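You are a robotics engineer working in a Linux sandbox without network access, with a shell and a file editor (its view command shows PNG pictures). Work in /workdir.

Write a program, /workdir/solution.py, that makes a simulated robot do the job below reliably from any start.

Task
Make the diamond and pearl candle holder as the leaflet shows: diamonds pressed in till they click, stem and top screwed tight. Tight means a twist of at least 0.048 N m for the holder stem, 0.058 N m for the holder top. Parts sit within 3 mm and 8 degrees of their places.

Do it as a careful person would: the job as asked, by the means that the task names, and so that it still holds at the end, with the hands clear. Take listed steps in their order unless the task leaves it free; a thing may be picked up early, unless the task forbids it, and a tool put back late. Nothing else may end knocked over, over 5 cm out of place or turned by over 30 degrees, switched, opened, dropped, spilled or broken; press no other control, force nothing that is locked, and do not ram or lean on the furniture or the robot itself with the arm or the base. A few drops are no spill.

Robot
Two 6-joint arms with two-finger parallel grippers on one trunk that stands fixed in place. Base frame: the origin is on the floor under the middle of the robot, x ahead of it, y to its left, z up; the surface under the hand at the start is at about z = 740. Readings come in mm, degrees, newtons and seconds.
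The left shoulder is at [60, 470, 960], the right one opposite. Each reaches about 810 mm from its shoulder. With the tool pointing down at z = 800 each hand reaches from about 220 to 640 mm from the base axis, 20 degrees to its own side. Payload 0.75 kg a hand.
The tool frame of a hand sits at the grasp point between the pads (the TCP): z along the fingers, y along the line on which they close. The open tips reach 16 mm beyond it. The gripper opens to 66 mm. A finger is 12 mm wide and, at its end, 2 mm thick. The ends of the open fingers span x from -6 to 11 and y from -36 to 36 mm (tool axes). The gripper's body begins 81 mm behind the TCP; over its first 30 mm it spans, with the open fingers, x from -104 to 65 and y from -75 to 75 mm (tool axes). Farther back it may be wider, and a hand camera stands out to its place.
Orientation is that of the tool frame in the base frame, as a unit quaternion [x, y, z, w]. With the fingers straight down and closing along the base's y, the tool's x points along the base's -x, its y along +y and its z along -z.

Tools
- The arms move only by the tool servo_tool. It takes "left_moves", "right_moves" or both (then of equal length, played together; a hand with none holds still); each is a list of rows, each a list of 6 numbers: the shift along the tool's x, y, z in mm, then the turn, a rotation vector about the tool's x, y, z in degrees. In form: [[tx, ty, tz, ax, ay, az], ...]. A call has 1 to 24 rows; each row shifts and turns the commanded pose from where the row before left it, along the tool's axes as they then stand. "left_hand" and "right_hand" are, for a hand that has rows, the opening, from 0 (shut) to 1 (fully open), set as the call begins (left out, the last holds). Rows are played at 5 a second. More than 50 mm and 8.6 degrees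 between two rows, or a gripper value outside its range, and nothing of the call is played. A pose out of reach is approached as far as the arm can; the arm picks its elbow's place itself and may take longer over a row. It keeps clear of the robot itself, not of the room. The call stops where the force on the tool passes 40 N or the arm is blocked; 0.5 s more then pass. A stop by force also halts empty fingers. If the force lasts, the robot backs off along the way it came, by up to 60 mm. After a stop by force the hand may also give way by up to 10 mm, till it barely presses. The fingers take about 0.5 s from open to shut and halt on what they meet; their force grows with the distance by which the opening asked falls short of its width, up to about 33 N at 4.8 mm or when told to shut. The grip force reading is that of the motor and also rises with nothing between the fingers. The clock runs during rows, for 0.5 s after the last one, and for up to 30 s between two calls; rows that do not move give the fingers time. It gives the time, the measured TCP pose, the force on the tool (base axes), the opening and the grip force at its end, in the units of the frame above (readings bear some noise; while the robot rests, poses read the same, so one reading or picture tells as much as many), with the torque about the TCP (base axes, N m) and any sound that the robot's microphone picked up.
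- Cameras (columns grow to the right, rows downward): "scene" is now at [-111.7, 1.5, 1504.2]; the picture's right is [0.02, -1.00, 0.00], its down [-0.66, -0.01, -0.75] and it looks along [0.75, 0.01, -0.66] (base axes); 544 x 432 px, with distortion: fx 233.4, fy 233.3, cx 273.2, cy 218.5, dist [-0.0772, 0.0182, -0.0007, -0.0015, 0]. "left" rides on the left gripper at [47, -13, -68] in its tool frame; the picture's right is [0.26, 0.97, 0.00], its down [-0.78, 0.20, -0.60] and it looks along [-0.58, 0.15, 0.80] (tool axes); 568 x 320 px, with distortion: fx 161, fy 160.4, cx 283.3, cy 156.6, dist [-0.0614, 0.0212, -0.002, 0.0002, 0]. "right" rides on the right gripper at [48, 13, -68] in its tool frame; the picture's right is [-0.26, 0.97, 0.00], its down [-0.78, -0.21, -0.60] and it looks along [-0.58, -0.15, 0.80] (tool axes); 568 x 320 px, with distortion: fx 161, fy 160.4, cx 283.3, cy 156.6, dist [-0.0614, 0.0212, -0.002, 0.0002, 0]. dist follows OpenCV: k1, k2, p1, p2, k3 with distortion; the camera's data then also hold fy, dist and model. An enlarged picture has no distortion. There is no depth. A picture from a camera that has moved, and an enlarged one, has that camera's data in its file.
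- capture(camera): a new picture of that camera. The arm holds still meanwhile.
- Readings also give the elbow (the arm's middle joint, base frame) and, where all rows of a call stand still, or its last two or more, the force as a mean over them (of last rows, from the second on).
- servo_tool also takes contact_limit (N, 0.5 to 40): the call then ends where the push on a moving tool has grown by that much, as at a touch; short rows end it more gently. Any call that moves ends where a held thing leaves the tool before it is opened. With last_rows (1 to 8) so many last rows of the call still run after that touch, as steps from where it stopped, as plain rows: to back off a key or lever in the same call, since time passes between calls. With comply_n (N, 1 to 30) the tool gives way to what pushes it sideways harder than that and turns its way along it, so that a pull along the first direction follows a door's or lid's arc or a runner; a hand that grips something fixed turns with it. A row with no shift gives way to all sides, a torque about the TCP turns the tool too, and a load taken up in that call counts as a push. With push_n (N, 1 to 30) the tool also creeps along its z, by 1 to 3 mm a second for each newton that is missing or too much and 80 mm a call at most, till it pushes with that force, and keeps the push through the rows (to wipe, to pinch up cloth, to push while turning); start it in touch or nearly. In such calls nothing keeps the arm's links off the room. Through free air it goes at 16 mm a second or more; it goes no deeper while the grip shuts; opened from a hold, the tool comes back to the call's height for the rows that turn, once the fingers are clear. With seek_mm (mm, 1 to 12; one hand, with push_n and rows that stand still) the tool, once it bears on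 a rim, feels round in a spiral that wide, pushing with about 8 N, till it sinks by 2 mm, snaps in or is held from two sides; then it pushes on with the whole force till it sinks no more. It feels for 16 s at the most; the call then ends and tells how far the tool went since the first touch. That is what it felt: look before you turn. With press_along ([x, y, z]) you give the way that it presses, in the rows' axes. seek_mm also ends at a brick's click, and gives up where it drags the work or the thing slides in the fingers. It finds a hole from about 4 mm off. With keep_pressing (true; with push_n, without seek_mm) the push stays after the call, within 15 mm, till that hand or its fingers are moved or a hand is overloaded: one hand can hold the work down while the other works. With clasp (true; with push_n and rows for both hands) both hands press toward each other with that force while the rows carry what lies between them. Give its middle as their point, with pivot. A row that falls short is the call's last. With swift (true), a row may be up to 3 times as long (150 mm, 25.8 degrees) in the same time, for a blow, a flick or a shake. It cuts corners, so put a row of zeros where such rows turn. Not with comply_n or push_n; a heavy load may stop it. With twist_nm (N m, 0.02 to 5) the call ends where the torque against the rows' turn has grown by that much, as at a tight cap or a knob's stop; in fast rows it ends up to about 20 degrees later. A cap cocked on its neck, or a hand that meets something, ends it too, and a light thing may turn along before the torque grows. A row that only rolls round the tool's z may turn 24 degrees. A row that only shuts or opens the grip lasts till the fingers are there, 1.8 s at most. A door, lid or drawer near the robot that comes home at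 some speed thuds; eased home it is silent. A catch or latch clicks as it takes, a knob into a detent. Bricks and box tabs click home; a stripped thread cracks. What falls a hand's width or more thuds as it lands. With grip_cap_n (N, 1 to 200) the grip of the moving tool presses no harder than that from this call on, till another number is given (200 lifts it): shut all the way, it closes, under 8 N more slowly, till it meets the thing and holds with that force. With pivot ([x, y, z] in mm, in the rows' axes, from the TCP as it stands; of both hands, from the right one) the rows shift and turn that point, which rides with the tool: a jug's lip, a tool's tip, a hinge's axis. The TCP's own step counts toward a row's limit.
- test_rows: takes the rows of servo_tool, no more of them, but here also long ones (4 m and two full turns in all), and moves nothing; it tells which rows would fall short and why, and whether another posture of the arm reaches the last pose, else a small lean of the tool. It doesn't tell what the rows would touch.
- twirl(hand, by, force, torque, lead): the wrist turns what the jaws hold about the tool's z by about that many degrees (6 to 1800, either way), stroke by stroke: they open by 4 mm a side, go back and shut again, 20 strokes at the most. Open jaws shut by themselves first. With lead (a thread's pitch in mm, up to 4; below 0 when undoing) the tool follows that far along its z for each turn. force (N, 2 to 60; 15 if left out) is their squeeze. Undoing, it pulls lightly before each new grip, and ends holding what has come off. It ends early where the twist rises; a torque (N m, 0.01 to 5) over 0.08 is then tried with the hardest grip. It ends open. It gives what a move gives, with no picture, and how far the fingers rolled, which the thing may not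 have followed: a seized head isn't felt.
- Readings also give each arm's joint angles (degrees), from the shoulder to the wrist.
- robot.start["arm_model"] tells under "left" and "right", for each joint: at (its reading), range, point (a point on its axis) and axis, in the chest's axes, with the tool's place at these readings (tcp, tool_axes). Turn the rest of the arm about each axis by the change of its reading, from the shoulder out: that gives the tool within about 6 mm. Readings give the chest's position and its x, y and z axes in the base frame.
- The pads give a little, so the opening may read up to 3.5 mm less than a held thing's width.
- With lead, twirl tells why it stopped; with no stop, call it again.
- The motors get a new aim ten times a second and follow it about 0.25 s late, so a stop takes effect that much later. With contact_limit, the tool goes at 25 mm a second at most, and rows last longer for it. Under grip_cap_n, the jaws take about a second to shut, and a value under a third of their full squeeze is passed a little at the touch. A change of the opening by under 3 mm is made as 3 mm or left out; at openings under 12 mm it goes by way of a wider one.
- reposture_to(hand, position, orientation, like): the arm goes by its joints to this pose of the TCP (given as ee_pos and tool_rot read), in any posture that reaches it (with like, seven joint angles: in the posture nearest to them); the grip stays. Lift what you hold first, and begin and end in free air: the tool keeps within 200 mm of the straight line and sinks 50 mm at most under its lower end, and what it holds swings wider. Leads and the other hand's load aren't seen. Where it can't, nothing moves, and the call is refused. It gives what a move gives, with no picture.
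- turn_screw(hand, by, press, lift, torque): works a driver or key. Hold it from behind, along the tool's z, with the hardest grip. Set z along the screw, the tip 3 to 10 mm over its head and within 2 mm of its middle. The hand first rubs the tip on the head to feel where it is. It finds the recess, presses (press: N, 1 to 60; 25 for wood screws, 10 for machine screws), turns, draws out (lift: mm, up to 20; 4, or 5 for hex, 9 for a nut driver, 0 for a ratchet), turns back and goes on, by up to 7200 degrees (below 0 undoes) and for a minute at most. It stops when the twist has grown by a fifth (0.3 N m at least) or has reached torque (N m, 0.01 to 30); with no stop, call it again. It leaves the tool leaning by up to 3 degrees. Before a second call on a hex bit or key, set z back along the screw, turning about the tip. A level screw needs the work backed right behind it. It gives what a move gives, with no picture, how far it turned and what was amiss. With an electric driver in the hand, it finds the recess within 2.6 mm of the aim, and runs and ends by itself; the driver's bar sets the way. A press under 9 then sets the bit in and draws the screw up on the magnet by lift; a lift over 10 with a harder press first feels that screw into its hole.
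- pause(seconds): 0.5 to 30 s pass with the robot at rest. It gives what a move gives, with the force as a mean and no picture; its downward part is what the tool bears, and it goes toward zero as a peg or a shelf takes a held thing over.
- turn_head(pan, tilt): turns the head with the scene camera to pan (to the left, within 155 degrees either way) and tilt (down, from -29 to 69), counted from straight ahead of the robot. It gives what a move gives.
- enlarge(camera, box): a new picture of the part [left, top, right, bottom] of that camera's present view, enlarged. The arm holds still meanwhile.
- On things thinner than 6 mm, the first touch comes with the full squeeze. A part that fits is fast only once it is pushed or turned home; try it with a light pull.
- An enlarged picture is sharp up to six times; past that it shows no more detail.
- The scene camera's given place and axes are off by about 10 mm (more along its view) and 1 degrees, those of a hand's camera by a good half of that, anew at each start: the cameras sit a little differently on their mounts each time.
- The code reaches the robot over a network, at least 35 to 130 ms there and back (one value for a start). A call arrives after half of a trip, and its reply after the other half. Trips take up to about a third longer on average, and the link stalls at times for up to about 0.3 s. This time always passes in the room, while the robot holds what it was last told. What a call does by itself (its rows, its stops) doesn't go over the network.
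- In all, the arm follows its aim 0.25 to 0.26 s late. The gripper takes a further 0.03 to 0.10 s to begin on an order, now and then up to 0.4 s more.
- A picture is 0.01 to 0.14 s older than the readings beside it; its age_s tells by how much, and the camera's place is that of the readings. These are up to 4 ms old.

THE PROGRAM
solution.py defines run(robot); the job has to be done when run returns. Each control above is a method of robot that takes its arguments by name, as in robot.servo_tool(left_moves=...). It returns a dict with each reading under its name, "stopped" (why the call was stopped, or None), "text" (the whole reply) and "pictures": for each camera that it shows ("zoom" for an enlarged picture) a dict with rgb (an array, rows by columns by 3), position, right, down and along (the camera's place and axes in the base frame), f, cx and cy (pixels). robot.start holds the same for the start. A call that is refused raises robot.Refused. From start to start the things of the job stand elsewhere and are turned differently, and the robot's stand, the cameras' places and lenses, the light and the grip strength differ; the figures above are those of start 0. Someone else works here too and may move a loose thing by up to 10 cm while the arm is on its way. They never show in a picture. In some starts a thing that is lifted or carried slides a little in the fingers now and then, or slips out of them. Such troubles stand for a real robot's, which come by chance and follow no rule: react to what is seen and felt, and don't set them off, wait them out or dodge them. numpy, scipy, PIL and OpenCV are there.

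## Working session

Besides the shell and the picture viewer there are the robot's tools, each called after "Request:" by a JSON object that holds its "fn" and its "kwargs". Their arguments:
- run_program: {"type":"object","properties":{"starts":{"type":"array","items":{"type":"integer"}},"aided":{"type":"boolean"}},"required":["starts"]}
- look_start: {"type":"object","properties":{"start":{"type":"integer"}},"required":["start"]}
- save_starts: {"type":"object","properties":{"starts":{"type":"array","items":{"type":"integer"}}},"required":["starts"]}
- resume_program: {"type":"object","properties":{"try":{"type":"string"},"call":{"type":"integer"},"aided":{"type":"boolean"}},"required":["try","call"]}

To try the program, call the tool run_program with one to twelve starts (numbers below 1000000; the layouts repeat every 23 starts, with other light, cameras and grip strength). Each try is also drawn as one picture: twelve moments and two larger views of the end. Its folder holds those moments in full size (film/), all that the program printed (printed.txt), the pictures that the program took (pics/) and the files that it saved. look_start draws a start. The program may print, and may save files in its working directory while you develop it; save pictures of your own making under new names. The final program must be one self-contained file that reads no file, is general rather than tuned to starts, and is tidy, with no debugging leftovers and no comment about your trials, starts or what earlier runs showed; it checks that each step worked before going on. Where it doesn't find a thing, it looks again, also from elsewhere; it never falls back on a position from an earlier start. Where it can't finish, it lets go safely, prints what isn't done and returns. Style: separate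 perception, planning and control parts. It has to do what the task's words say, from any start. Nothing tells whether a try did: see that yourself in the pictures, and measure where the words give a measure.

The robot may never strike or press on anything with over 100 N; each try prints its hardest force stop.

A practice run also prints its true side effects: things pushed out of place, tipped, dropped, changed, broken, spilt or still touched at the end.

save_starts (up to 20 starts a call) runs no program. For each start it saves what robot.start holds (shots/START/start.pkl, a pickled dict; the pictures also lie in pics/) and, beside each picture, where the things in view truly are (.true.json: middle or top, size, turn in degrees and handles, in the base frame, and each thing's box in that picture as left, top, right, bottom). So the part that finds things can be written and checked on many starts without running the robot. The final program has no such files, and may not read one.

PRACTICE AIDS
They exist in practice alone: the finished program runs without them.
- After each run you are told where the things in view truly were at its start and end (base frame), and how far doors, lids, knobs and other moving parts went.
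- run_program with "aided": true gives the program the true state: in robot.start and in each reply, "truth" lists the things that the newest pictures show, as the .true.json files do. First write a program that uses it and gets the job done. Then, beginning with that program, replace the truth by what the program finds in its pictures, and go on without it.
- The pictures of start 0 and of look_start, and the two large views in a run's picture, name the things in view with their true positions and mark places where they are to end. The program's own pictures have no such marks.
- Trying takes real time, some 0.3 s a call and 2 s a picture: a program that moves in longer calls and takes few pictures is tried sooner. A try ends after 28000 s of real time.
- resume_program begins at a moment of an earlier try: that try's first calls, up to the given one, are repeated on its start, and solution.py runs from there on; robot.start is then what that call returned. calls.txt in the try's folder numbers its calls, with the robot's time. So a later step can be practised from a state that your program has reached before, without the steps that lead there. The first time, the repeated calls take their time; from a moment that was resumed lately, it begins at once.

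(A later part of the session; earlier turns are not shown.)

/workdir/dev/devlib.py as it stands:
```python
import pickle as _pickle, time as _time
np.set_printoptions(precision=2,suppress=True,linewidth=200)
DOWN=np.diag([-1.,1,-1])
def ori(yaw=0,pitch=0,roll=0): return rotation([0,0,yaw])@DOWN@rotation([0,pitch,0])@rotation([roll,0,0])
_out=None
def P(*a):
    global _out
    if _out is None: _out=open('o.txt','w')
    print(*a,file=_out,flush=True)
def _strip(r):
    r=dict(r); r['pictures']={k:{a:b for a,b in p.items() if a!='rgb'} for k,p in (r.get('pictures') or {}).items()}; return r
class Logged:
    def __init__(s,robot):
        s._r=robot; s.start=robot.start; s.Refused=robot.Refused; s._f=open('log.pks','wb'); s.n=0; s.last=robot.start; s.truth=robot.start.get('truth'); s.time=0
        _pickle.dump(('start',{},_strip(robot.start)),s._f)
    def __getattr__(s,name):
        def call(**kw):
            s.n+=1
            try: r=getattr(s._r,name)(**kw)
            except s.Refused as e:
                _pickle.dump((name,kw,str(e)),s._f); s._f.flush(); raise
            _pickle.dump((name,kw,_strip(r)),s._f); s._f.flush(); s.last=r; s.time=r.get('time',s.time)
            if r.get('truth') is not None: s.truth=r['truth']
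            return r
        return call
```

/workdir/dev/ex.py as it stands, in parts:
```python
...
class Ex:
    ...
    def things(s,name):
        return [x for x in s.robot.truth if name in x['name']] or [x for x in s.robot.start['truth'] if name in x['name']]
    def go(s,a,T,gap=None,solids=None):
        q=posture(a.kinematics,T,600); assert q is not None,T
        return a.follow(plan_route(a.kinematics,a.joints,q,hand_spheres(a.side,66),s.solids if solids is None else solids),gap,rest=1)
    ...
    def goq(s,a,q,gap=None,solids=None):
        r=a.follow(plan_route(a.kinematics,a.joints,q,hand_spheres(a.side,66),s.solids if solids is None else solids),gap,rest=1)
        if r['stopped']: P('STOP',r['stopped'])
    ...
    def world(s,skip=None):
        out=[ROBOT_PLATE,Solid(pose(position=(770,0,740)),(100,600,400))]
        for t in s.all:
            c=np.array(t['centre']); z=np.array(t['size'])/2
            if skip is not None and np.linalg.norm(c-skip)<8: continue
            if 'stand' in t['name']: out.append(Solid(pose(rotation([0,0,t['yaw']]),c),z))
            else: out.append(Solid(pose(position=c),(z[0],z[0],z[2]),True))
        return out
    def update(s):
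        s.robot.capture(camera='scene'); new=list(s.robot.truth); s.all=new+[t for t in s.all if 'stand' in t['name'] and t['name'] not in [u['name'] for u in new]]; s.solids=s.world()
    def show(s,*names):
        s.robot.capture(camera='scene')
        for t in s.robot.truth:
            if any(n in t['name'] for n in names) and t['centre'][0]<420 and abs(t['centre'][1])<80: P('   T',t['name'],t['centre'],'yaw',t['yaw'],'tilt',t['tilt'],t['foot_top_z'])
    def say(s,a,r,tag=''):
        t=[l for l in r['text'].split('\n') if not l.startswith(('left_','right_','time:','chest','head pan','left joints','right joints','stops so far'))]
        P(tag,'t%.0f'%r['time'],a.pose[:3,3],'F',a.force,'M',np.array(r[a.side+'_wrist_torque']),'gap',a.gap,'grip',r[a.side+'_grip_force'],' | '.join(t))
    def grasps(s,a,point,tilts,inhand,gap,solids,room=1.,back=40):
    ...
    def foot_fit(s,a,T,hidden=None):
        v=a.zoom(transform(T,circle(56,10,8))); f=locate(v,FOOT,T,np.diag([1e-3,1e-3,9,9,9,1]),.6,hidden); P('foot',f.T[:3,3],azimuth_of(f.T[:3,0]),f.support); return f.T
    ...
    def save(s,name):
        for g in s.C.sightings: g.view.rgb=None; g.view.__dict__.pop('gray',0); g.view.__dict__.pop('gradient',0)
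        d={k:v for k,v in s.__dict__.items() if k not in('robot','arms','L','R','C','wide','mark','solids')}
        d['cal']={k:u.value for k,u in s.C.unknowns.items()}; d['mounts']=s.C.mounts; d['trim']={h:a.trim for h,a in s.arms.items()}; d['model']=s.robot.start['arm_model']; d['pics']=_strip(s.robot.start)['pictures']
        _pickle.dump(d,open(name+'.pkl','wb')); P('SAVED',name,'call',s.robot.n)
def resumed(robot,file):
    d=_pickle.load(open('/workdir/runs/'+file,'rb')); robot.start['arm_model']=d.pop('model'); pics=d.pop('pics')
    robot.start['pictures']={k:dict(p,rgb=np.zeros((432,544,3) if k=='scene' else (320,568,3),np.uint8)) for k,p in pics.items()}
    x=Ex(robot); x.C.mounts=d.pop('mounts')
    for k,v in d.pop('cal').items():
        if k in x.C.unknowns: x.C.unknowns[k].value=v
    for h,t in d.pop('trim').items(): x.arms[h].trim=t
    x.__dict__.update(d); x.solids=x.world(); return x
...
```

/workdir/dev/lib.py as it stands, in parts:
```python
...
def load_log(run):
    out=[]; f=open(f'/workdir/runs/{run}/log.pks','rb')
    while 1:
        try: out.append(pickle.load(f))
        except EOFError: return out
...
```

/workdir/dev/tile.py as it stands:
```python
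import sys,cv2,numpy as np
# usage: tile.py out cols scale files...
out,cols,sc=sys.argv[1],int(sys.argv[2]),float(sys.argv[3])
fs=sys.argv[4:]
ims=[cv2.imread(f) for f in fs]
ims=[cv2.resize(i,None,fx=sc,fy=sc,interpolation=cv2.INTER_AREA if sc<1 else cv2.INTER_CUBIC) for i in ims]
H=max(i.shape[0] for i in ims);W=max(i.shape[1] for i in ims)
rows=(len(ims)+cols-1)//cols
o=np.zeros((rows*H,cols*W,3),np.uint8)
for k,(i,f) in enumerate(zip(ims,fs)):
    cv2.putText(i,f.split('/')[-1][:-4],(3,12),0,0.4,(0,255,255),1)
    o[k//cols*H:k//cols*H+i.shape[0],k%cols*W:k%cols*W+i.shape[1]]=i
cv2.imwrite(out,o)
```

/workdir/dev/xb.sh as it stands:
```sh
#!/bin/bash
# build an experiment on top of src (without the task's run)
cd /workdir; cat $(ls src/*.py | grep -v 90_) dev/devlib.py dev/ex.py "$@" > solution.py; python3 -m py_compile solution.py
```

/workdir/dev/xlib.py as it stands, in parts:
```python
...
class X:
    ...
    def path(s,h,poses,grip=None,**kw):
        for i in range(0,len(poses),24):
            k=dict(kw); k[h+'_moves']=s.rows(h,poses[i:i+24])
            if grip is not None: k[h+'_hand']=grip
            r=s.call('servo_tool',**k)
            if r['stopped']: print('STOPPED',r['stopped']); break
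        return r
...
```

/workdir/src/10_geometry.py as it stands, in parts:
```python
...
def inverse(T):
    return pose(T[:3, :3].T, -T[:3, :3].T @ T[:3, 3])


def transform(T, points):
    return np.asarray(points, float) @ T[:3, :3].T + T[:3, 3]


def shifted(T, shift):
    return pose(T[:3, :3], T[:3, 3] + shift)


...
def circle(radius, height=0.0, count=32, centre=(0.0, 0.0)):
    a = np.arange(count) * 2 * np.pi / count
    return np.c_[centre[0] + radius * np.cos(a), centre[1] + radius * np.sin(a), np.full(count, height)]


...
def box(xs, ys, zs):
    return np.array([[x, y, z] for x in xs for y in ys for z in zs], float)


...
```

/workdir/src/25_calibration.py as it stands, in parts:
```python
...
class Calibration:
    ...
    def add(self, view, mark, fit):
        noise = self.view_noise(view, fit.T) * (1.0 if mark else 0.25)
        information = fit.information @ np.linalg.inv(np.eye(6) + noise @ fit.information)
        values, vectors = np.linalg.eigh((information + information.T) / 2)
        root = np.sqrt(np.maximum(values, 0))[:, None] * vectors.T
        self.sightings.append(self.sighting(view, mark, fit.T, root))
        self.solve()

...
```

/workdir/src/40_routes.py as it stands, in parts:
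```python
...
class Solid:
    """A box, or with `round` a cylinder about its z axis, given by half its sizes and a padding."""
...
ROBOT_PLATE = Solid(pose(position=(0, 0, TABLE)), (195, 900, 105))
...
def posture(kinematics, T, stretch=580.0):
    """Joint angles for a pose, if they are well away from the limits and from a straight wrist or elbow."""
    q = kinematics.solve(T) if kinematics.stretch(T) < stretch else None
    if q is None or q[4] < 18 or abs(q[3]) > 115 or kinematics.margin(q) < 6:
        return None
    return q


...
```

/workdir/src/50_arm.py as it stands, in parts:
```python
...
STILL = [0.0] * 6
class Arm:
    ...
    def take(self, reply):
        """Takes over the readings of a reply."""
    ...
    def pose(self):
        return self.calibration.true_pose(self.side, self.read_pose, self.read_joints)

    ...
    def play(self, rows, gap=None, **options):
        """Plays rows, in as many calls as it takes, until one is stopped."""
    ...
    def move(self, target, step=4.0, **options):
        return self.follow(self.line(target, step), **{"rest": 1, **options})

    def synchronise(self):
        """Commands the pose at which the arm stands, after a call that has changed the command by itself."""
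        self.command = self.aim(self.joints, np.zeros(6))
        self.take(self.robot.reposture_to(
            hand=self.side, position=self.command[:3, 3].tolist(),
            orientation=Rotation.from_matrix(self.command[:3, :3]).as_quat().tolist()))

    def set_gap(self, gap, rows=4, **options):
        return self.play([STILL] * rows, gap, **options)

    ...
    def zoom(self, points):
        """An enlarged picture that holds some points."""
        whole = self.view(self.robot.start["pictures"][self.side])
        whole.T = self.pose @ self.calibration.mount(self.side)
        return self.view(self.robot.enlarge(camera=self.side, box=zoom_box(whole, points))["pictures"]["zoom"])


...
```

Request:
{"fn": "run_program", "kwargs": {"starts": [3], "aided": true}}

```text
start 3: the program ran to its end; ended at 208 s after 133 calls; force stops 1, the hardest at 40 N; side effects: none; picture: runs/015_start3/film.png
truly, at the start (base frame, mm): holder foot middle [469.0, -4.0, 749.0], turned -172.0 degrees; large white pearl middle [493.0, -123.0, 762.0], turned -108.0 degrees; large pink pearl middle [587.0, -206.0, 762.0], turned -138.0 degrees; large white pearl middle [483.0, -356.0, 750.0], turned 44.0 degrees; pearl band middle [584.0, -313.0, 755.0], turned 134.0 degrees; votive candle middle [506.0, -267.0, 779.0], turned 104.0 degrees; large diamond middle [599.0, 356.0, 749.0], turned -87.0 degrees; large diamond middle [465.0, 220.0, 761.0], turned -90.0 degrees; large diamond middle [465.0, 168.0, 761.0], turned -90.0 degrees; large diamond middle [457.0, 335.0, 749.0], turned 53.0 degrees; large diamond middle [626.0, 168.0, 753.0], turned -34.0 degrees; large diamond middle [515.0, 168.0, 761.0], turned -90.0 degrees; holder stem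 middle [575.0, 220.0, 793.0], turned -90.0 degrees; holder top middle [520.0, 107.0, 764.0], turned -113.0 degrees; pearl stand middle [535.0, -203.0, 750.0], turned -85.0 degrees; diamond stand middle [520.0, 220.0, 747.0], turned -90.0 degrees
truly, at the end (base frame, mm): holder foot middle [336.0, 0.0, 749.0], turned -125.0 degrees; large white pearl middle [493.0, -123.0, 762.0], turned -108.0 degrees; large pink pearl middle [587.0, -206.0, 762.0], turned -138.0 degrees; large white pearl middle [483.0, -356.0, 750.0], turned 44.0 degrees; pearl band middle [584.0, -313.0, 755.0], turned 134.0 degrees; votive candle middle [506.0, -267.0, 779.0], turned 104.0 degrees; large diamond middle [599.0, 356.0, 749.0], turned -87.0 degrees; large diamond middle [323.0, 28.0, 764.0], turned -115.0 degrees; large diamond middle [305.0, 3.0, 764.0], turned -114.0 degrees; large diamond middle [457.0, 335.0, 749.0], turned 53.0 degrees; large diamond middle [626.0, 168.0, 753.0], turned -34.0 degrees; large diamond middle [515.0, 168.0, 761.0], turned -90.0 degrees; holder stem middle [575.0, 220.0, 793.0], turned -90.0 degrees; holder top middle [520.0, 107.0, 764.0], turned -113.0 degrees; pearl stand middle [535.0, -203.0, 750.0], turned -85.0 degrees; diamond stand middle [520.0, 220.0, 747.0], turned -90.0 degrees
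```

```bash
cd /workdir && cut -c1-190 runs/015_start3/o.txt
```

```text
fingers sup 0.58 n 197 [ -0.61  -0.69  -3.15 -10.43  -3.05   5.02]
left ('landmark', 7) sup 0.97 n 172 [ 1.26 -0.32 -0.58 -4.85  1.35  0.47]
left ('landmark', 7) sup 0.97 n 135 [-0.32  0.24 -0.58  0.02 -7.61 -1.82]
left ('landmark', 7) sup 0.81 n 93 [ 0.7  -0.8  -0.05  2.14  1.77 -0.23]
left ('landmark', 7) sup 0.91 n 128 [ 0.04  0.61 -0.05  0.71 -0.65  0.08]
left ('landmark', 7) sup 0.91 n 139 [ 0.21 -0.15  0.07 -0.18 -0.48 -0.09]
left ('landmark', 7) sup 0.90 n 159 [ 0.   -0.    0.02  0.54 -0.17  0.32]
[array([-0.36, -0.18,  0.11,  1.12, -0.13,  0.28]), array([ 0.  ,  0.01,  0.02,  0.04, -0.01,  0.  ]), array([-0.35, -0.24, -0.14, -0.22,  2.86,  5.49])]
fingers sup 0.78 n 244 [ 0.08  0.07 -0.13  4.44 -3.89  2.13]
right ('landmark', 8) sup 0.83 n 142 [ 2.36  1.37 -2.27 -5.95 -1.01 -3.05]
right ('landmark', 8) sup 0.84 n 144 [ 0.72 -0.55  0.73  0.74  5.47  1.95]
right ('landmark', 8) sup 0.86 n 150 [-0.07  0.22 -0.28  0.7  -2.29 -1.21]
right ('landmark', 8) sup 0.84 n 89 [-0.07 -0.05 -0.11  1.11 -0.51 -0.63]
right ('landmark', 8) sup 0.79 n 119 [-0.09  0.16 -0.01  0.68  0.64 -0.16]
right ('landmark', 8) sup 0.81 n 155 [ 0.14  0.14  0.02 -0.07 -0.65  0.39]
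[array([ 0.74,  0.45, -0.64, -1.78,  0.58, -1.97]), array([ 0.  , -0.  , -0.01,  0.09, -0.12,  0.  ]), array([-0.47, -0.36, -0.1 ,  3.22, -5.67, -2.21])]
foot [467.87  -4.11 739.44] -172.26038808094523 0.6811189999965362
SAVED s0 call 46
grasp (20, 250, 9.310921823053036)
foot [468.08  -4.22 740.01] -172.26545511129152 0.7836502045481619
 t106 [466.11 -12.95 774.98] F [1.6 0.8 2.4] M [-0.17  0.12  0.04] gap 28.1 grip 0.1 
down t108 [465.97 -12.18 764.94] F [-1.9 -1.   4.5] M [-0.21  0.04  0.07] gap 28.1 grip 0.2 
[465.33 -11.77 764.89]
shut t110 [465.46 -11.73 764.66] F [-2.08 -2.46  4.56] M [-0.05 -0.06  0.07] gap 16.6 grip 32.8 
lift t112 [463.74 -14.06 784.29] F [  4.62   4.66 -11.48] M [ 0.14 -0.04 -0.08] gap 16.6 grip 32.9 
[{'name': 'holder foot', 'centre': [467.0, -6.0, 769.0], 'size': [100.0, 100.0, 18.0], 'yaw': -178.0, 'tilt': 0, 'foot_top_z': [759.0, 778.0]}]
carry t115 [336.39  -7.77 788.  ] F [  9.1  12.4 -10.3] M [-0.04 -0.07 -0.01] gap 16.6 grip 32.9 
 t117 [337.59  -9.93 767.68] F [-1.9 -2.9 -1.1] M [-0.19  0.07  0.14] gap 16.6 grip 33.4 
down t118 [339.2   -7.69 764.26] F [ -7.2 -10.5   2.1] M [-0.21  0.18  0.12] gap 16.3 grip 33.6 
[339.32  -6.67 764.65] 240
open t120 [340.26  -4.69 766.21] F [-5.69 -7.49  2.58] M [-0.09  0.05  0.09] gap 28.5 grip 0.1 
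   T holder foot [336.0, 0.0, 749.0] yaw -125.0 tilt 0 [740.0, 758.0]
foot [336.21   0.4  738.58] -124.90816586970136 0.6571524219316374
SAVED s1 call 64
grasp (0, 0, 3.2999999999999545)
down t136 [468.4  219.44 773.9 ] F [ 1.1 -1.3  3.1] M [ 0.2   0.24 -0.02] gap 34.0 grip 0.0 
[468.5 220.  773.5]
shut t138 [468.6  219.23 773.7 ] F [ 1.48 -1.19  6.68] M [ 0.21  0.24 -0.03] gap 19.6 grip 32.9 
held [3.63 0.   9.19]
lift t141 [469.16 218.68 819.15] F [ 0.52 -0.63 -6.03] M [-0.17 -0.23  0.01] gap 19.6 grip 33.5 
grasp (0, 340, 26.64488778704606)
foot [335.88   0.34 737.9 ] -124.93069002684831 0.5489231675399637
above t147 [325.64  26.92 781.06] F [ 1.2 -0.5  3. ] M [0.23 0.13 0.03] gap 19.6 grip 32.9 
[326.08  27.06 781.66]
1 t149 [325.64  27.91 778.57] F [-1.21  1.76  3.45] M [ 0.24  0.09 -0.03] gap 19.6 grip 33.0 
2 t150 [325.96  27.53 777.67] F [ 0.56 -0.69  3.09] M [0.2 0.1 0. ] gap 19.6 grip 33.4 
3 t151 [325.97  27.43 775.87] F [ 0.53 -0.42  3.47] M [ 0.21  0.1  -0.02] gap 19.6 grip 32.9 
4 t152 [325.98  27.73 774.57] F [ 0.03 -0.43  3.24] M [0.22 0.13 0.  ] gap 19.6 grip 33.5 
   T holder foot [336.0, 0.0, 749.0] yaw -125.0 tilt 0 [740.0, 758.0]
   T large diamond [323.0, 29.0, 764.0] yaw -110.0 tilt 0 [750.0, 778.0]
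5 t154 [326.18  27.43 774.27] F [-0.34  0.57  5.61] M [0.24 0.11 0.01] gap 19.6 grip 33.1 
6 t155 [326.49  26.84 774.37] F [-0.14 -0.81  8.07] M [0.29 0.19 0.  ] gap 19.6 grip 32.7 
7 t156 [326.59  26.74 774.37] F [-1.95  3.15 10.46] M [ 0.28  0.15 -0.01] gap 19.6 grip 33.4 
   T holder foot [336.0, 0.0, 749.0] yaw -125.0 tilt 0 [740.0, 758.0]
   T large diamond [323.0, 28.0, 764.0] yaw -110.0 tilt 0 [750.0, 777.0]
   T holder foot [336.0, 0.0, 749.0] yaw -125.0 tilt 0 [740.0, 758.0]
   T large diamond [323.0, 28.0, 764.0] yaw -110.0 tilt 0 [750.0, 777.0]
foot [335.9    0.07 738.01] -125.00877200340214 0.588343897664524
SAVED s2 call 90
grasp (0, 0, 3.2999999999999545)
down t167 [467.53 167.74 771.58] F [ 2.5 -2.8  3.3] M [ 0.21  0.16 -0.04] gap 34.8 grip 0.0 
[468.5 168.  773.5]
shut t169 [467.43 167.94 770.88] F [-2.09  1.44  2.31] M [-0.09 -0.18 -0.03] gap 19.6 grip 33.1 
held [2.4  0.   6.39]
lift t172 [467.98 167.6  819.52] F [ 0.73 -0.75 -5.81] M [-0.21 -0.2  -0.02] gap 19.6 grip 32.8 
grasp (0, 340, 23.127581969610333)
foot [335.82   0.32 738.36] -124.91524939103671 0.5029027605479108
above t179 [305.66   2.5  778.17] F [-5.6  9.7  3.1] M [0.3  0.09 0.  ] gap 19.6 grip 33.1 
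[307.07   2.03 779.16]
1 t180 [306.09   1.91 777.17] F [-4.89  8.39  2.67] M [ 0.25  0.1  -0.04] gap 19.6 grip 32.8 
2 t181 [306.48   1.31 776.37] F [-2.7   5.47  2.91] M [0.2  0.07 0.  ] gap 19.6 grip 32.9 
3 t182 [306.98   1.7  775.67] F [-2.98  5.5   3.04] M [ 0.2   0.11 -0.01] gap 19.6 grip 32.8 
4 t183 [307.38   2.11 773.17] F [-3.76  6.51  2.88] M [0.25 0.11 0.01] gap 19.6 grip 32.9 
   T holder foot [336.0, 0.0, 749.0] yaw -125.0 tilt 0 [740.0, 758.0]
   T large diamond [323.0, 28.0, 764.0] yaw -110.0 tilt 0 [750.0, 777.0]
   T large diamond [305.0, 3.0, 765.0] yaw -110.0 tilt 0 [752.0, 779.0]
5 t185 [307.29   1.91 772.07] F [-2.4   4.56  3.25] M [0.22 0.15 0.01] gap 19.6 grip 32.9 
6 t186 [307.4    1.92 771.57] F [-2.79  6.24  5.05] M [0.18 0.07 0.05] gap 19.6 grip 33.3 
7 t187 [307.5    1.92 771.57] F [-4.04  7.45  7.02] M [0.16 0.05 0.01] gap 19.6 grip 32.9 
8 t188 [307.58   2.01 771.56] F [-4.54  9.27 10.06] M [ 0.22  0.08 -0.02] gap 19.6 grip 33.3 
   T holder foot [336.0, 0.0, 749.0] yaw -125.0 tilt 0 [740.0, 758.0]
   T large diamond [323.0, 28.0, 764.0] yaw -110.0 tilt 0 [750.0, 777.0]
   T large diamond [305.0, 3.0, 764.0] yaw -110.0 tilt 0 [750.0, 777.0]
9 t190 [307.61   2.01 771.58] F [-5.63 10.79 12.14] M [0.16 0.07 0.01] gap 19.6 grip 33.2 
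10 t191 [307.71   1.91 771.48] F [-6.24 11.89 14.37] M [ 0.25  0.16 -0.02] gap 19.6 grip 32.7 
11 t192 [307.81   1.91 771.48] F [-6.79 13.24 15.92] M [ 0.22  0.18 -0.03] gap 19.6 grip 32.8 
12 t193 [307.81   1.81 771.38] F [-7.22 14.16 18.01] M [0.28 0.12 0.  ] gap 19.6 grip 32.7 
   T holder foot [336.0, 0.0, 749.0] yaw -125.0 tilt 0 [740.0, 758.0]
   T large diamond [323.0, 28.0, 764.0] yaw -109.0 tilt 0 [750.0, 777.0]
   T large diamond [305.0, 2.0, 764.0] yaw -110.0 tilt 0 [750.0, 777.0]
13 t195 [307.91   1.71 771.38] F [-8.23 15.3  20.45] M [ 0.36  0.22 -0.02] gap 20.0 grip 32.8 
14 t196 [308.1    1.61 771.28] F [-8.15 15.93 21.93] M [ 0.42  0.26 -0.02] gap 20.0 grip 33.5 
15 t197 [308.41   1.42 770.87] F [-6.01 11.75 24.59] M [ 0.45  0.26 -0.02] gap 20.0 grip 33.3 
16 t198 [308.51   1.32 770.87] F [-6.83 12.97 25.92] M [ 0.48  0.24 -0.07] gap 20.0 grip 33.3 
   T holder foot [336.0, 0.0, 749.0] yaw -125.0 tilt 0 [740.0, 758.0]
   T large diamond [323.0, 28.0, 764.0] yaw -109.0 tilt 0 [750.0, 777.0]
   T large diamond [306.0, 2.0, 764.0] yaw -111.0 tilt 2 [750.0, 777.0]
17 t200 [308.71   1.22 770.87] F [-7.43 15.33 27.87] M [0.45 0.26 0.02] gap 20.0 grip 32.3 
18 t201 [308.81   1.12 770.77] F [-9.04 17.49 29.23] M [ 0.48  0.3  -0.02] gap 20.0 grip 33.4 
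19 t202 [308.92   0.83 770.77] F [-9.99 19.53 30.79] M [ 0.5   0.29 -0.01] gap 20.0 grip 33.3 
20 t203 [308.82   1.13 771.67] F [-11.12  21.89  31.99] M [-0.19 -0.15 -0.04] gap 19.6 grip 33.2 stopped in row 3 (left hand): the force on the tool passed its limit at 40 N (the readings ar
   T holder foot [336.0, 0.0, 749.0] yaw -125.0 tilt 0 [740.0, 758.0]
   T large diamond [323.0, 28.0, 764.0] yaw -109.0 tilt 0 [750.0, 777.0]
   T large diamond [306.0, 2.0, 764.0] yaw -111.0 tilt 4 [750.0, 779.0]
   T holder foot [336.0, 0.0, 749.0] yaw -125.0 tilt 0 [740.0, 758.0]
   T large diamond [323.0, 28.0, 764.0] yaw -109.0 tilt 0 [750.0, 777.0]
   T large diamond [306.0, 2.0, 764.0] yaw -111.0 tilt 4 [750.0, 779.0]
   T holder foot [336.0, 0.0, 749.0] yaw -125.0 tilt 0 [740.0, 758.0]
   T large diamond [323.0, 28.0, 764.0] yaw -115.0 tilt 0 [750.0, 777.0]
   T large diamond [305.0, 3.0, 764.0] yaw -114.0 tilt 0 [750.0, 777.0]
foot [335.54   0.09 738.3 ] -124.72096294832934 0.4758239491393425
SAVED s3 call 133
```

```bash
cd /workdir && python3 - <<'E'
import sys; sys.path.insert(0,'dev')
from lib import *
L=load_log('015_start3')
seen=set()
for i,(n,kw,r) in enumerate(L):
    if isinstance(r,str): print(i,r); continue
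    for k in r:
        if k not in seen: seen.add(k); print(i,'key',k)
    t=[l for l in r['text'].split('\n') if not l.startswith(('left_','right_','time:','chest','head pan'))]
    if t and n not in('capture','enlarge'): print(i,n,t)
E
ls runs/015_start3/pics | grep zoom.png | tail -9; cat runs/015_start3/printed.txt | head
```

```text
0 key stopped
0 key text
0 key time
0 key left_ee_pos
0 key left_tool_rot
0 key left_force
0 key left_wrist_torque
0 key left_finger_gap
0 key left_grip_force
0 key left_joint angles
0 key left_elbow
0 key right_ee_pos
0 key right_tool_rot
0 key right_force
0 key right_wrist_torque
0 key right_finger_gap
0 key right_grip_force
0 key right_joint angles
0 key right_elbow
0 key chest position
0 key chest axes
0 key head pan, tilt
0 key truth
0 key pictures
0 key arm_model
2 key left joints allow a turn about the tool's z of
2 servo_tool ["left joints allow a turn about the tool's z of: [180.0, -170.0]"]
4 key right joints allow a turn about the tool's z of
4 servo_tool ["right joints allow a turn about the tool's z of: [170.0, -180.0]"]
6 key taken
7 servo_tool ["left joints allow a turn about the tool's z of: [210.0, -130.0]"]
8 key 2.45 times; it has an f, cx and cy of its own
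9 servo_tool ["left joints allow a turn about the tool's z of: [220.0, -130.0]"]
10 key 2.09 times; it has an f, cx and cy of its own
11 servo_tool ["left joints allow a turn about the tool's z of: [80.0, -270.0]"]
12 servo_tool ["left joints allow a turn about the tool's z of: [10.0, -330.0]"]
13 key 1.59 times; it has an f, cx and cy of its own
14 servo_tool ["left joints allow a turn about the tool's z of: [10.0, -330.0]"]
16 servo_tool ["left joints allow a turn about the tool's z of: [140.0, -200.0]"]
17 servo_tool ["left joints allow a turn about the tool's z of: [290.0, -50.0]"]
18 key left_mean force
18 key right_mean force
18 servo_tool ["left joints allow a turn about the tool's z of: [290.0, -50.0]"]
20 servo_tool ["left joints allow a turn about the tool's z of: [330.0, -20.0]"]
22 servo_tool ["left joints allow a turn about the tool's z of: [150.0, -200.0]"]
23 servo_tool ["left joints allow a turn about the tool's z of: [0.0, -340.0]"]
24 key 2.15 times; it has an f, cx and cy of its own
25 servo_tool ["left joints allow a turn about the tool's z of: [180.0, -170.0]"]
26 servo_tool ["right joints allow a turn about the tool's z of: [130.0, -210.0]"]
27 key 2.48 times; it has an f, cx and cy of its own
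28 servo_tool ["right joints allow a turn about the tool's z of: [130.0, -210.0]"]
29 key 1.84 times; it has an f, cx and cy of its own
30 servo_tool ["right joints allow a turn about the tool's z of: [270.0, -70.0]"]
31 servo_tool ["right joints allow a turn about the tool's z of: [330.0, -10.0]"]
33 servo_tool ["right joints allow a turn about the tool's z of: [330.0, -10.0]"]
34 servo_tool ["right joints allow a turn about the tool's z of: [330.0, -10.0]"]
36 servo_tool ["right joints allow a turn about the tool's z of: [330.0, -10.0]"]
37 key 1.60 times; it has an f, cx and cy of its own
38 servo_tool ["right joints allow a turn about the tool's z of: [180.0, -170.0]"]
39 servo_tool ["right joints allow a turn about the tool's z of: [10.0, -340.0]"]
40 servo_tool ["right joints allow a turn about the tool's z of: [10.0, -330.0]"]
42 servo_tool ["right joints allow a turn about the tool's z of: [10.0, -330.0]"]
45 servo_tool ["right joints allow a turn about the tool's z of: [0.0, -340.0]"]
46 key 1.89 times; it has an f, cx and cy of its own
47 servo_tool ["right joints allow a turn about the tool's z of: [20.0, -320.0]"]
48 key 2.27 times; it has an f, cx and cy of its own
49 servo_tool ["right joints allow a turn about the tool's z of: [20.0, -320.0]"]
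50 servo_tool ["right joints allow a turn about the tool's z of: [20.0, -320.0]"]
51 servo_tool ["right joints allow a turn about the tool's z of: [20.0, -320.0]"]
52 servo_tool ["right joints allow a turn about the tool's z of: [20.0, -320.0]"]
53 key 1.70 times; it has an f, cx and cy of its own
55 servo_tool ["right joints allow a turn about the tool's z of: [70.0, -270.0]"]
56 servo_tool ["right joints allow a turn about the tool's z of: [70.0, -270.0]"]
57 servo_tool ["right joints allow a turn about the tool's z of: [70.0, -270.0]"]
58 servo_tool ["right joints allow a turn about the tool's z of: [70.0, -270.0]"]
59 servo_tool ["right joints allow a turn about the tool's z of: [70.0, -270.0]"]
60 servo_tool ["right joints allow a turn about the tool's z of: [160.0, -180.0]"]
63 servo_tool ["left joints allow a turn about the tool's z of: [210.0, -140.0]"]
64 key 1.95 times; it has an f, cx and cy of its own
65 servo_tool ["left joints allow a turn about the tool's z of: [200.0, -140.0]"]
66 key 6.35 times; it has an f, cx and cy of its own
67 servo_tool ["left joints allow a turn about the tool's z of: [200.0, -140.0]"]
68 servo_tool ["left joints allow a turn about the tool's z of: [200.0, -140.0]"]
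69 servo_tool ["left joints allow a turn about the tool's z of: [200.0, -140.0]"]
70 servo_tool ["left joints allow a turn about the tool's z of: [200.0, -140.0]"]
71 key 3.26 times; it has an f, cx and cy of its own
72 servo_tool ["left joints allow a turn about the tool's z of: [210.0, -130.0]"]
74 servo_tool ["left joints allow a turn about the tool's z of: [210.0, -130.0]"]
75 servo_tool ["left joints allow a turn about the tool's z of: [210.0, -130.0]"]
76 servo_tool ["left joints allow a turn about the tool's z of: [210.0, -130.0]"]
77 servo_tool ["left joints allow a turn about the tool's z of: [210.0, -130.0]"]
78 servo_tool ["left joints allow a turn about the tool's z of: [210.0, -130.0]"]
79 servo_tool ["left joints allow a turn about the tool's z of: [210.0, -130.0]"]
81 servo_tool ["left joints allow a turn about the tool's z of: [210.0, -130.0]"]
82 servo_tool ["left joints allow a turn about the tool's z of: [210.0, -130.0]"]
83 servo_tool ["left joints allow a turn about the tool's z of: [210.0, -130.0]"]
86 servo_tool ["left joints allow a turn about the tool's z of: [210.0, -130.0]"]
87 servo_tool ["left joints allow a turn about the tool's z of: [210.0, -130.0]"]
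89 key 2.61 times; it has an f, cx and cy of its own
91 servo_tool ["left joints allow a turn about the tool's z of: [210.0, -140.0]"]
92 key 6.34 times; it has an f, cx and cy of its own
93 servo_tool ["left joints allow a turn about the tool's z of: [210.0, -140.0]"]
94 servo_tool ["left joints allow a turn about the tool's z of: [210.0, -140.0]"]
95 servo_tool ["left joints allow a turn about the tool's z of: [210.0, -140.0]"]
96 servo_tool ["left joints allow a turn about the tool's z of: [210.0, -140.0]"]
97 key 3.17 times; it has an f, cx and cy of its own
98 servo_tool ["left joints allow a turn about the tool's z of: [210.0, -130.0]"]
99 key 2.83 times; it has an f, cx and cy of its own
100 servo_tool ["left joints allow a turn about the tool's z of: [210.0, -130.0]"]
101 servo_tool ["left joints allow a turn about the tool's z of: [210.0, -130.0]"]
102 servo_tool ["left joints allow a turn about the tool's z of: [210.0, -130.0]"]
103 servo_tool ["left joints allow a turn about the tool's z of: [210.0, -130.0]"]
104 servo_tool ["left joints allow a turn about the tool's z of: [210.0, -130.0]"]
105 servo_tool ["left joints allow a turn about the tool's z of: [210.0, -130.0]"]
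107 servo_tool ["left joints allow a turn about the tool's z of: [210.0, -130.0]"]
108 servo_tool ["left joints allow a turn about the tool's z of: [210.0, -130.0]"]
109 servo_tool ["left joints allow a turn about the tool's z of: [210.0, -130.0]"]
110 servo_tool ["left joints allow a turn about the tool's z of: [210.0, -130.0]"]
112 servo_tool ["left joints allow a turn about the tool's z of: [210.0, -130.0]"]
113 servo_tool ["left joints allow a turn about the tool's z of: [210.0, -130.0]"]
114 servo_tool ["left joints allow a turn about the tool's z of: [210.0, -130.0]"]
115 servo_tool ["left joints allow a turn about the tool's z of: [210.0, -130.0]"]
117 servo_tool ["left joints allow a turn about the tool's z of: [210.0, -130.0]"]
118 servo_tool ["left joints allow a turn about the tool's z of: [210.0, -130.0]"]
119 servo_tool ["left joints allow a turn about the tool's z of: [210.0, -130.0]"]
120 servo_tool ["left joints allow a turn about the tool's z of: [210.0, -130.0]"]
122 servo_tool ["left joints allow a turn about the tool's z of: [210.0, -130.0]"]
123 servo_tool ["left joints allow a turn about the tool's z of: [210.0, -130.0]"]
124 servo_tool ["left joints allow a turn about the tool's z of: [210.0, -130.0]"]
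125 key stops so far
125 key stopped in row 3 (left hand)
125 servo_tool ["left joints allow a turn about the tool's z of: [210.0, -130.0]", 'stops so far: 1, the hardest at 40 N', 'stopped in row 3 (left hand): the force on the tool passed its limit at 40 N (the readings are from after the stop); the commanded pose is now the measured one']
128 reposture_to ['stops so far: 1, the hardest at 40 N']
129 servo_tool ["left joints allow a turn about the tool's z of: [210.0, -130.0]", 'stops so far: 1, the hardest at 40 N']
130 servo_tool ["left joints allow a turn about the tool's z of: [210.0, -130.0]", 'stops so far: 1, the hardest at 40 N']
132 key 3.00 times; it has an f, cx and cy of its own
081_zoom.png
084_zoom.png
090_zoom.png
092_zoom.png
109_zoom.png
112_zoom.png
118_zoom.png
120_zoom.png
154_zoom.png
```

```bash
cd /workdir && P=runs/015_start3/pics; python3 dev/tile.py /tmp/t.png 2 1.3 $P/084_zoom.png $P/090_zoom.png $P/109_zoom.png $P/154_zoom.png
```

```text
(no output)
```

View /tmp/t.png

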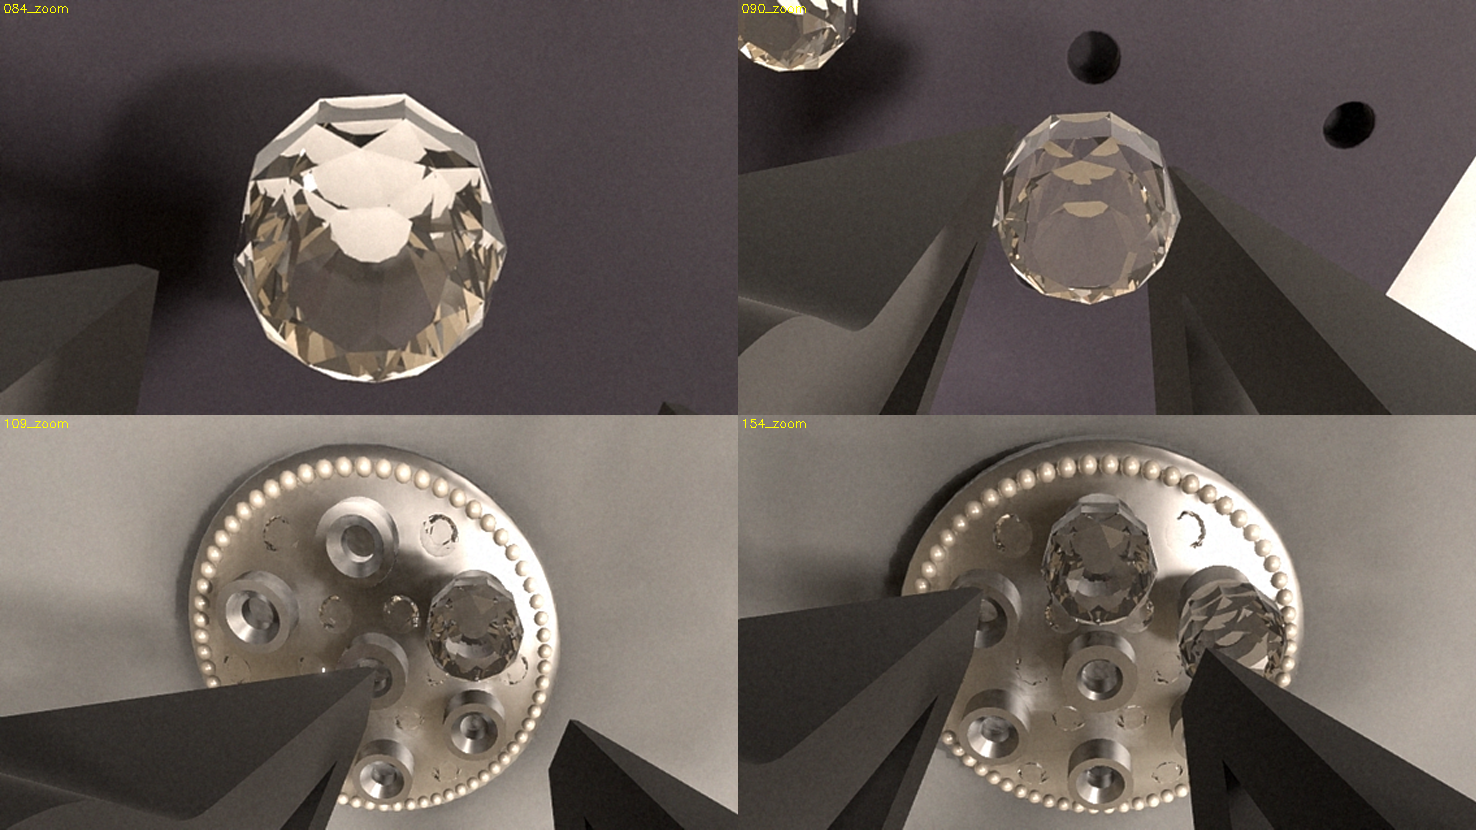

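```bash
cd /workdir && sed -i "s/'left joints','right joints','stops so far'/'left joints','right joints','stops so far'/" dev/ex.py && cat > dev/e11.py <<'E'
def run(robot):
    x=resumed(robot,'015_start3/s3.pkl'); r=x.robot; L,R=x.L,x.R; F=x.F
    ds=sorted([t for t in x.all if 'large diamond' in t['name'] and t['centre'][0]<380],key=lambda t:-t['centre'][1])
    k=np.argsort(transform(F,circle(31,0,6))[:,1])[-1]; c=transform(F,circle(31,0,6))[k]; c[2]=767.5-1.5
    G=x.grasps(L,c,(0,),np.array([3.5,0,6]),30,x.world(np.array(ds[0]['centre'])))
    x.go(L,shifted(G,Z*25),30); L.move(shifted(G,Z*8)); x.say(L,L.move(G,3),'down'); P(G[:3,3]); x.say(L,L.set_gap(0,5),'shut')
    x.say(L,L.move(shifted(G,Z*5),2,rest=4),'lift'); x.show('diamond','foot')
    x.say(L,L.move(G,2),'down')
    for f in(12,20,26,30):
        x.say(L,L.play([STILL]*20,push_n=f),'push %d'%f); x.show('diamond','foot')
    L.synchronise(); x.say(L,L.move(shifted(G,Z*6),2,rest=4),'lift'); x.show('diamond','foot')
    x.say(L,L.move(shifted(G,Z*2),2),'down')
    x.say(L,L.play([STILL]*8,push_n=30,seek_mm=3),'seek'); x.show('diamond','foot')
    L.synchronise(); x.say(L,L.move(shifted(G,Z*6),2,rest=4),'lift'); x.show('diamond','foot')
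E
dev/xb.sh dev/e11.py
```

```text
(no output)
```

Request:
{"fn": "resume_program", "kwargs": {"try": "015_start3", "call": 133, "aided": true}}

```text
start 3: the program crashed; ended at 208 s after 0 calls; force stops 1, the hardest at 40 N; side effects: none; picture: runs/016_start3/film.png
truly, at the start (base frame, mm): holder foot middle [469.0, -4.0, 749.0], turned -172.0 degrees; large white pearl middle [493.0, -123.0, 762.0], turned -108.0 degrees; large pink pearl middle [587.0, -206.0, 762.0], turned -138.0 degrees; large white pearl middle [483.0, -356.0, 750.0], turned 44.0 degrees; pearl band middle [584.0, -313.0, 755.0], turned 134.0 degrees; votive candle middle [506.0, -267.0, 779.0], turned 104.0 degrees; large diamond middle [599.0, 356.0, 749.0], turned -87.0 degrees; large diamond middle [465.0, 220.0, 761.0], turned -90.0 degrees; large diamond middle [465.0, 168.0, 761.0], turned -90.0 degrees; large diamond middle [457.0, 335.0, 749.0], turned 53.0 degrees; large diamond middle [626.0, 168.0, 753.0], turned -34.0 degrees; large diamond middle [515.0, 168.0, 761.0], turned -90.0 degrees; holder stem middle [575.0, 220.0, 793.0], turned -90.0 degrees; holder top middle [520.0, 107.0, 764.0], turned -113.0 degrees; pearl stand middle [535.0, -203.0, 750.0], turned -85.0 degrees; diamond stand middle [520.0, 220.0, 747.0], turned -90.0 degrees
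truly, at the end (base frame, mm): holder foot middle [336.0, 0.0, 749.0], turned -125.0 degrees; large white pearl middle [493.0, -123.0, 762.0], turned -108.0 degrees; large pink pearl middle [587.0, -206.0, 762.0], turned -138.0 degrees; large white pearl middle [483.0, -356.0, 750.0], turned 44.0 degrees; pearl band middle [584.0, -313.0, 755.0], turned 134.0 degrees; votive candle middle [506.0, -267.0, 779.0], turned 104.0 degrees; large diamond middle [599.0, 356.0, 749.0], turned -87.0 degrees; large diamond middle [323.0, 28.0, 764.0], turned -115.0 degrees; large diamond middle [305.0, 3.0, 764.0], turned -114.0 degrees; large diamond middle [457.0, 335.0, 749.0], turned 53.0 degrees; large diamond middle [626.0, 168.0, 753.0], turned -34.0 degrees; large diamond middle [515.0, 168.0, 761.0], turned -90.0 degrees; holder stem middle [575.0, 220.0, 793.0], turned -90.0 degrees; holder top middle [520.0, 107.0, 764.0], turned -113.0 degrees; pearl stand middle [535.0, -203.0, 750.0], turned -85.0 degrees; diamond stand middle [520.0, 220.0, 747.0], turned -90.0 degrees
Traceback (most recent call last):
  File "solution.py", line 1039, in run
    G=x.grasps(L,c,(0,),np.array([3.5,0,6]),30,x.world(np.array(ds[0]['centre'])))
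  File "solution.py", line 1016, in grasps
    out.sort(key=lambda o:o[0]); P('grasp',out[0][2:]); return out[0][1]
                                           ~~~^^^
IndexError: list index out of range
```

```bash
cd /workdir && cut -c1-330 runs/016*/o.txt
```

```text
cut: 'runs/016*/o.txt': No such file or directory
```

```bash
cd /workdir && sed -i "s/30,x.world(np.array(ds\[0\]\['centre'\])))/30,[ROBOT_PLATE,Solid(pose(position=ds[1]['centre']),(11,11,14),True)])/; s/np.array(\[3.5,0,6\])/np.array([3.5,0,9])/" dev/e11.py && dev/xb.sh dev/e11.py
```

```text
(no output)
```

Request:
{"fn": "resume_program", "kwargs": {"try": "015_start3", "call": 133, "aided": true}}

```text
start 3: the program ran to its end; ended at 266 s after 25 calls; force stops 0; side effects: ch gem1 is still touched; picture: runs/017_start3/film.png
truly, at the start (base frame, mm): holder foot middle [469.0, -4.0, 749.0], turned -172.0 degrees; large white pearl middle [493.0, -123.0, 762.0], turned -108.0 degrees; large pink pearl middle [587.0, -206.0, 762.0], turned -138.0 degrees; large white pearl middle [483.0, -356.0, 750.0], turned 44.0 degrees; pearl band middle [584.0, -313.0, 755.0], turned 134.0 degrees; votive candle middle [506.0, -267.0, 779.0], turned 104.0 degrees; large diamond middle [599.0, 356.0, 749.0], turned -87.0 degrees; large diamond middle [465.0, 220.0, 761.0], turned -90.0 degrees; large diamond middle [465.0, 168.0, 761.0], turned -90.0 degrees; large diamond middle [457.0, 335.0, 749.0], turned 53.0 degrees; large diamond middle [626.0, 168.0, 753.0], turned -34.0 degrees; large diamond middle [515.0, 168.0, 761.0], turned -90.0 degrees; holder stem middle [575.0, 220.0, 793.0], turned -90.0 degrees; holder top middle [520.0, 107.0, 764.0], turned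 -113.0 degrees; pearl stand middle [535.0, -203.0, 750.0], turned -85.0 degrees; diamond stand middle [520.0, 220.0, 747.0], turned -90.0 degrees
truly, at the end (base frame, mm): holder foot middle [334.0, 3.0, 752.0], turned -123.0 degrees; large white pearl middle [493.0, -123.0, 762.0], turned -108.0 degrees; large pink pearl middle [587.0, -206.0, 762.0], turned -138.0 degrees; large white pearl middle [483.0, -356.0, 750.0], turned 44.0 degrees; pearl band middle [584.0, -313.0, 755.0], turned 134.0 degrees; votive candle middle [506.0, -267.0, 779.0], turned 104.0 degrees; large diamond middle [599.0, 356.0, 749.0], turned -87.0 degrees; large diamond middle [321.0, 30.0, 768.0], turned -114.0 degrees; large diamond middle [304.0, 4.0, 769.0], turned -113.0 degrees; large diamond middle [457.0, 335.0, 749.0], turned 53.0 degrees; large diamond middle [626.0, 168.0, 753.0], turned -34.0 degrees; large diamond middle [515.0, 168.0, 761.0], turned -90.0 degrees; holder stem middle [575.0, 220.0, 793.0], turned -90.0 degrees; holder top middle [520.0, 107.0, 764.0], turned -113.0 degrees; diamond stand middle [520.0, 220.0, 747.0], turned -90.0 degrees; pearl stand middle [535.0, -203.0, 750.0], turned -85.0 degrees
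```

```bash
cd /workdir && cut -c1-330 runs/017*/o.txt
```

```text
grasp (0, 30, 7.6438853891099185)
down t215 [325.76  30.63 774.97] F [ 1.8 -1.9  3.1] M [ 0.25  0.08 -0.05] gap 31.8 grip 0.0 
[325.34  29.88 775.  ]
shut t217 [325.56  30.43 774.67] F [-1.35  1.62  4.81] M [-0.01 -0.09 -0.02] gap 20.4 grip 32.6 
lift t219 [325.84  30.02 779.96] F [ 1.07 -1.21 -5.63] M [-0.16 -0.12 -0.03] gap 20.4 grip 33.3 
   T holder foot [336.0, 0.0, 749.0] yaw -125.0 tilt 0 [740.0, 758.0]
   T large diamond [323.0, 28.0, 769.0] yaw -115.0 tilt 1 [755.0, 783.0]
   T large diamond [305.0, 3.0, 764.0] yaw -114.0 tilt 0 [750.0, 777.0]
down t220 [325.97  29.74 774.67] F [ 0.2 -1.   5. ] M [0.21 0.21 0.  ] gap 20.4 grip 33.6 
push 12 t225 [325.99  29.74 773.57] F [-1.65  2.63 14.36] M [ 0.31  0.3  -0.02] gap 20.4 grip 33.2 heard: snap
   T holder foot [336.0, 0.0, 749.0] yaw -125.0 tilt 0 [740.0, 758.0]
   T large diamond [323.0, 28.0, 763.0] yaw -115.0 tilt 0 [749.0, 776.0]
   T large diamond [305.0, 3.0, 764.0] yaw -114.0 tilt 0 [750.0, 777.0]
push 20 t230 [326.19  29.65 773.47] F [-5.01  8.33 21.37] M [ 0.06  0.12 -0.04] gap 20.4 grip 32.9 
   T holder foot [336.0, 0.0, 749.0] yaw -125.0 tilt 0 [740.0, 758.0]
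   T large diamond [323.0, 28.0, 763.0] yaw -115.0 tilt 0 [749.0, 776.0]
   T large diamond [305.0, 3.0, 764.0] yaw -114.0 tilt 0 [750.0, 777.0]
push 26 t234 [326.39  29.45 773.37] F [-7.8  13.13 27.7 ] M [ 0.31  0.36 -0.01] gap 20.4 grip 33.1 
   T holder foot [336.0, 0.0, 749.0] yaw -125.0 tilt 0 [740.0, 758.0]
   T large diamond [323.0, 28.0, 763.0] yaw -115.0 tilt 0 [749.0, 776.0]
   T large diamond [305.0, 3.0, 764.0] yaw -114.0 tilt 0 [750.0, 777.0]
push 30 t239 [326.69  29.35 773.37] F [-10.19  17.06  32.73] M [ 0.33  0.37 -0.02] gap 20.7 grip 33.0 
   T holder foot [336.0, 0.0, 749.0] yaw -125.0 tilt 0 [740.0, 758.0]
   T large diamond [323.0, 28.0, 763.0] yaw -115.0 tilt 0 [749.0, 776.0]
   T large diamond [305.0, 2.0, 764.0] yaw -115.0 tilt 0 [750.0, 777.0]
lift t242 [324.24  31.93 774.56] F [  7.18 -11.82 -10.63] M [-0.08 -0.15 -0.06] gap 20.4 grip 32.9 
   T holder foot [334.0, 3.0, 750.0] yaw -125.0 tilt 1 [740.0, 760.0]
   T large diamond [321.0, 30.0, 764.0] yaw -115.0 tilt 1 [750.0, 778.0]
   T large diamond [303.0, 5.0, 765.0] yaw -114.0 tilt 1 [751.0, 779.0]
down t244 [324.02  32.42 776.16] F [-0.5  0.5 -7.9] M [0.02 0.01 0.01] gap 20.4 grip 32.9 
seek t262 [326.73  28.77 772.78] F [0.39 0.9  9.73] M [0.08 0.2  0.11] gap 20.7 grip 33.6 the left tool went since the first touch: [0.0, 0.2, -0.5]
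   T holder foot [338.0, -1.0, 749.0] yaw -124.0 tilt 0 [740.0, 758.0]
   T large diamond [324.0, 27.0, 763.0] yaw -114.0 tilt 0 [749.0, 776.0]
   T large diamond [307.0, 1.0, 764.0] yaw -113.0 tilt 0 [750.0, 777.0]
lift t265 [323.83  31.01 778.47] F [-6.35 10.53 -1.49] M [-0.18 -0.19 -0.02] gap 20.7 grip 33.2 
   T holder foot [334.0, 3.0, 752.0] yaw -123.0 tilt 4 [739.0, 766.0]
   T large diamond [321.0, 30.0, 768.0] yaw -114.0 tilt 4 [754.0, 783.0]
   T large diamond [304.0, 4.0, 769.0] yaw -113.0 tilt 4 [754.0, 783.0]
```

```bash
cd /workdir
tail -3 runs/017_start3/calls.txt | cut -c1-200; head -2 runs/017_start3/calls.txt | cut -c1-200
cat > dev/e12.py <<'E'
def run(robot):
    x=resumed(robot,'015_start3/s3.pkl'); r=x.robot; L,R=x.L,x.R; F=x.F
    ks=np.argsort(transform(F,circle(31,0,6))[:,1])
    for k in(ks[-1],ks[-3]):
        c=transform(F,circle(31,0,6))[k]; c[2]=F[2,3]+37.3
        G=x.grasps(L,c,(0,),np.array([4.2,0,15.7]),0,[ROBOT_PLATE])
        x.go(L,shifted(G,Z*20),0); x.say(L,L.move(shifted(G,Z*2),3),'down'); P(G[:3,3])
        x.say(L,L.play([STILL]*12,push_n=20),'push'); x.show('diamond','foot'); L.synchronise(); L.move(shifted(G,Z*25))
    t=x.things('stem')[0]; c=np.array(t['centre']); c[2]=822
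    G=x.grasps(L,c,(0,),np.array([3.5,0,4]),30,x.world(np.array(t['centre'])))
    x.go(L,shifted(G,Z*30),30); L.zoom(box((c[0]-15,c[0]+15),(c[1]-15,c[1]+15),(750,840))); x.say(L,L.move(G,3),'down'); P(G[:3,3]); x.say(L,L.set_gap(0,5),'shut')
    held=inverse(L.pose)@pose(position=[c[0],c[1],748]); held[1,3]=0; P('held',held[:3,3])
    x.say(L,L.move(shifted(G,Z*30),4),'lift'); x.update(); P(x.things('stem')); L.zoom(transform(L.pose@held,box((-12,12),(-12,12),(-5,90))))
    G=x.grasps(L,F[:3,3]+Z*17.5,(0,),held[:3,3],8,[ROBOT_PLATE]); x.goq(L,posture(L.kinematics,shifted(G,Z*40),600),None,x.solids+[Solid(pose(position=(450,100,740)),(200,200,120))]); F=x.foot_fit(L,F)
    G=shifted(G,F[:3,3]+Z*17.5-(G@held)[:3,3]); x.say(L,L.move(shifted(G,Z*5),3),'above'); P(G[:3,3]); x.show('stem','foot'); L.zoom(transform(F,circle(25,18,8)))
    x.say(L,L.move(shifted(G,-Z*3),2),'in'); x.show('stem','foot')
    x.say(L,L.play([STILL]*8,push_n=5),'push'); x.show('stem','foot'); x.F=F; x.held=held; x.save('s4')
    for k in range(4):
        x.say(L,L.take(r.twirl(hand='left',by=360,lead=1.0,force=15)),'twirl'); x.show('stem','foot')
    x.save('s5')
E
dev/xb.sh dev/e12.py
```

```text
156 262.9 s reposture_to
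157 265.3 s servo_tool
158 265.5 s capture
1 0.8 s reposture_to
2 3.0 s servo_tool
```

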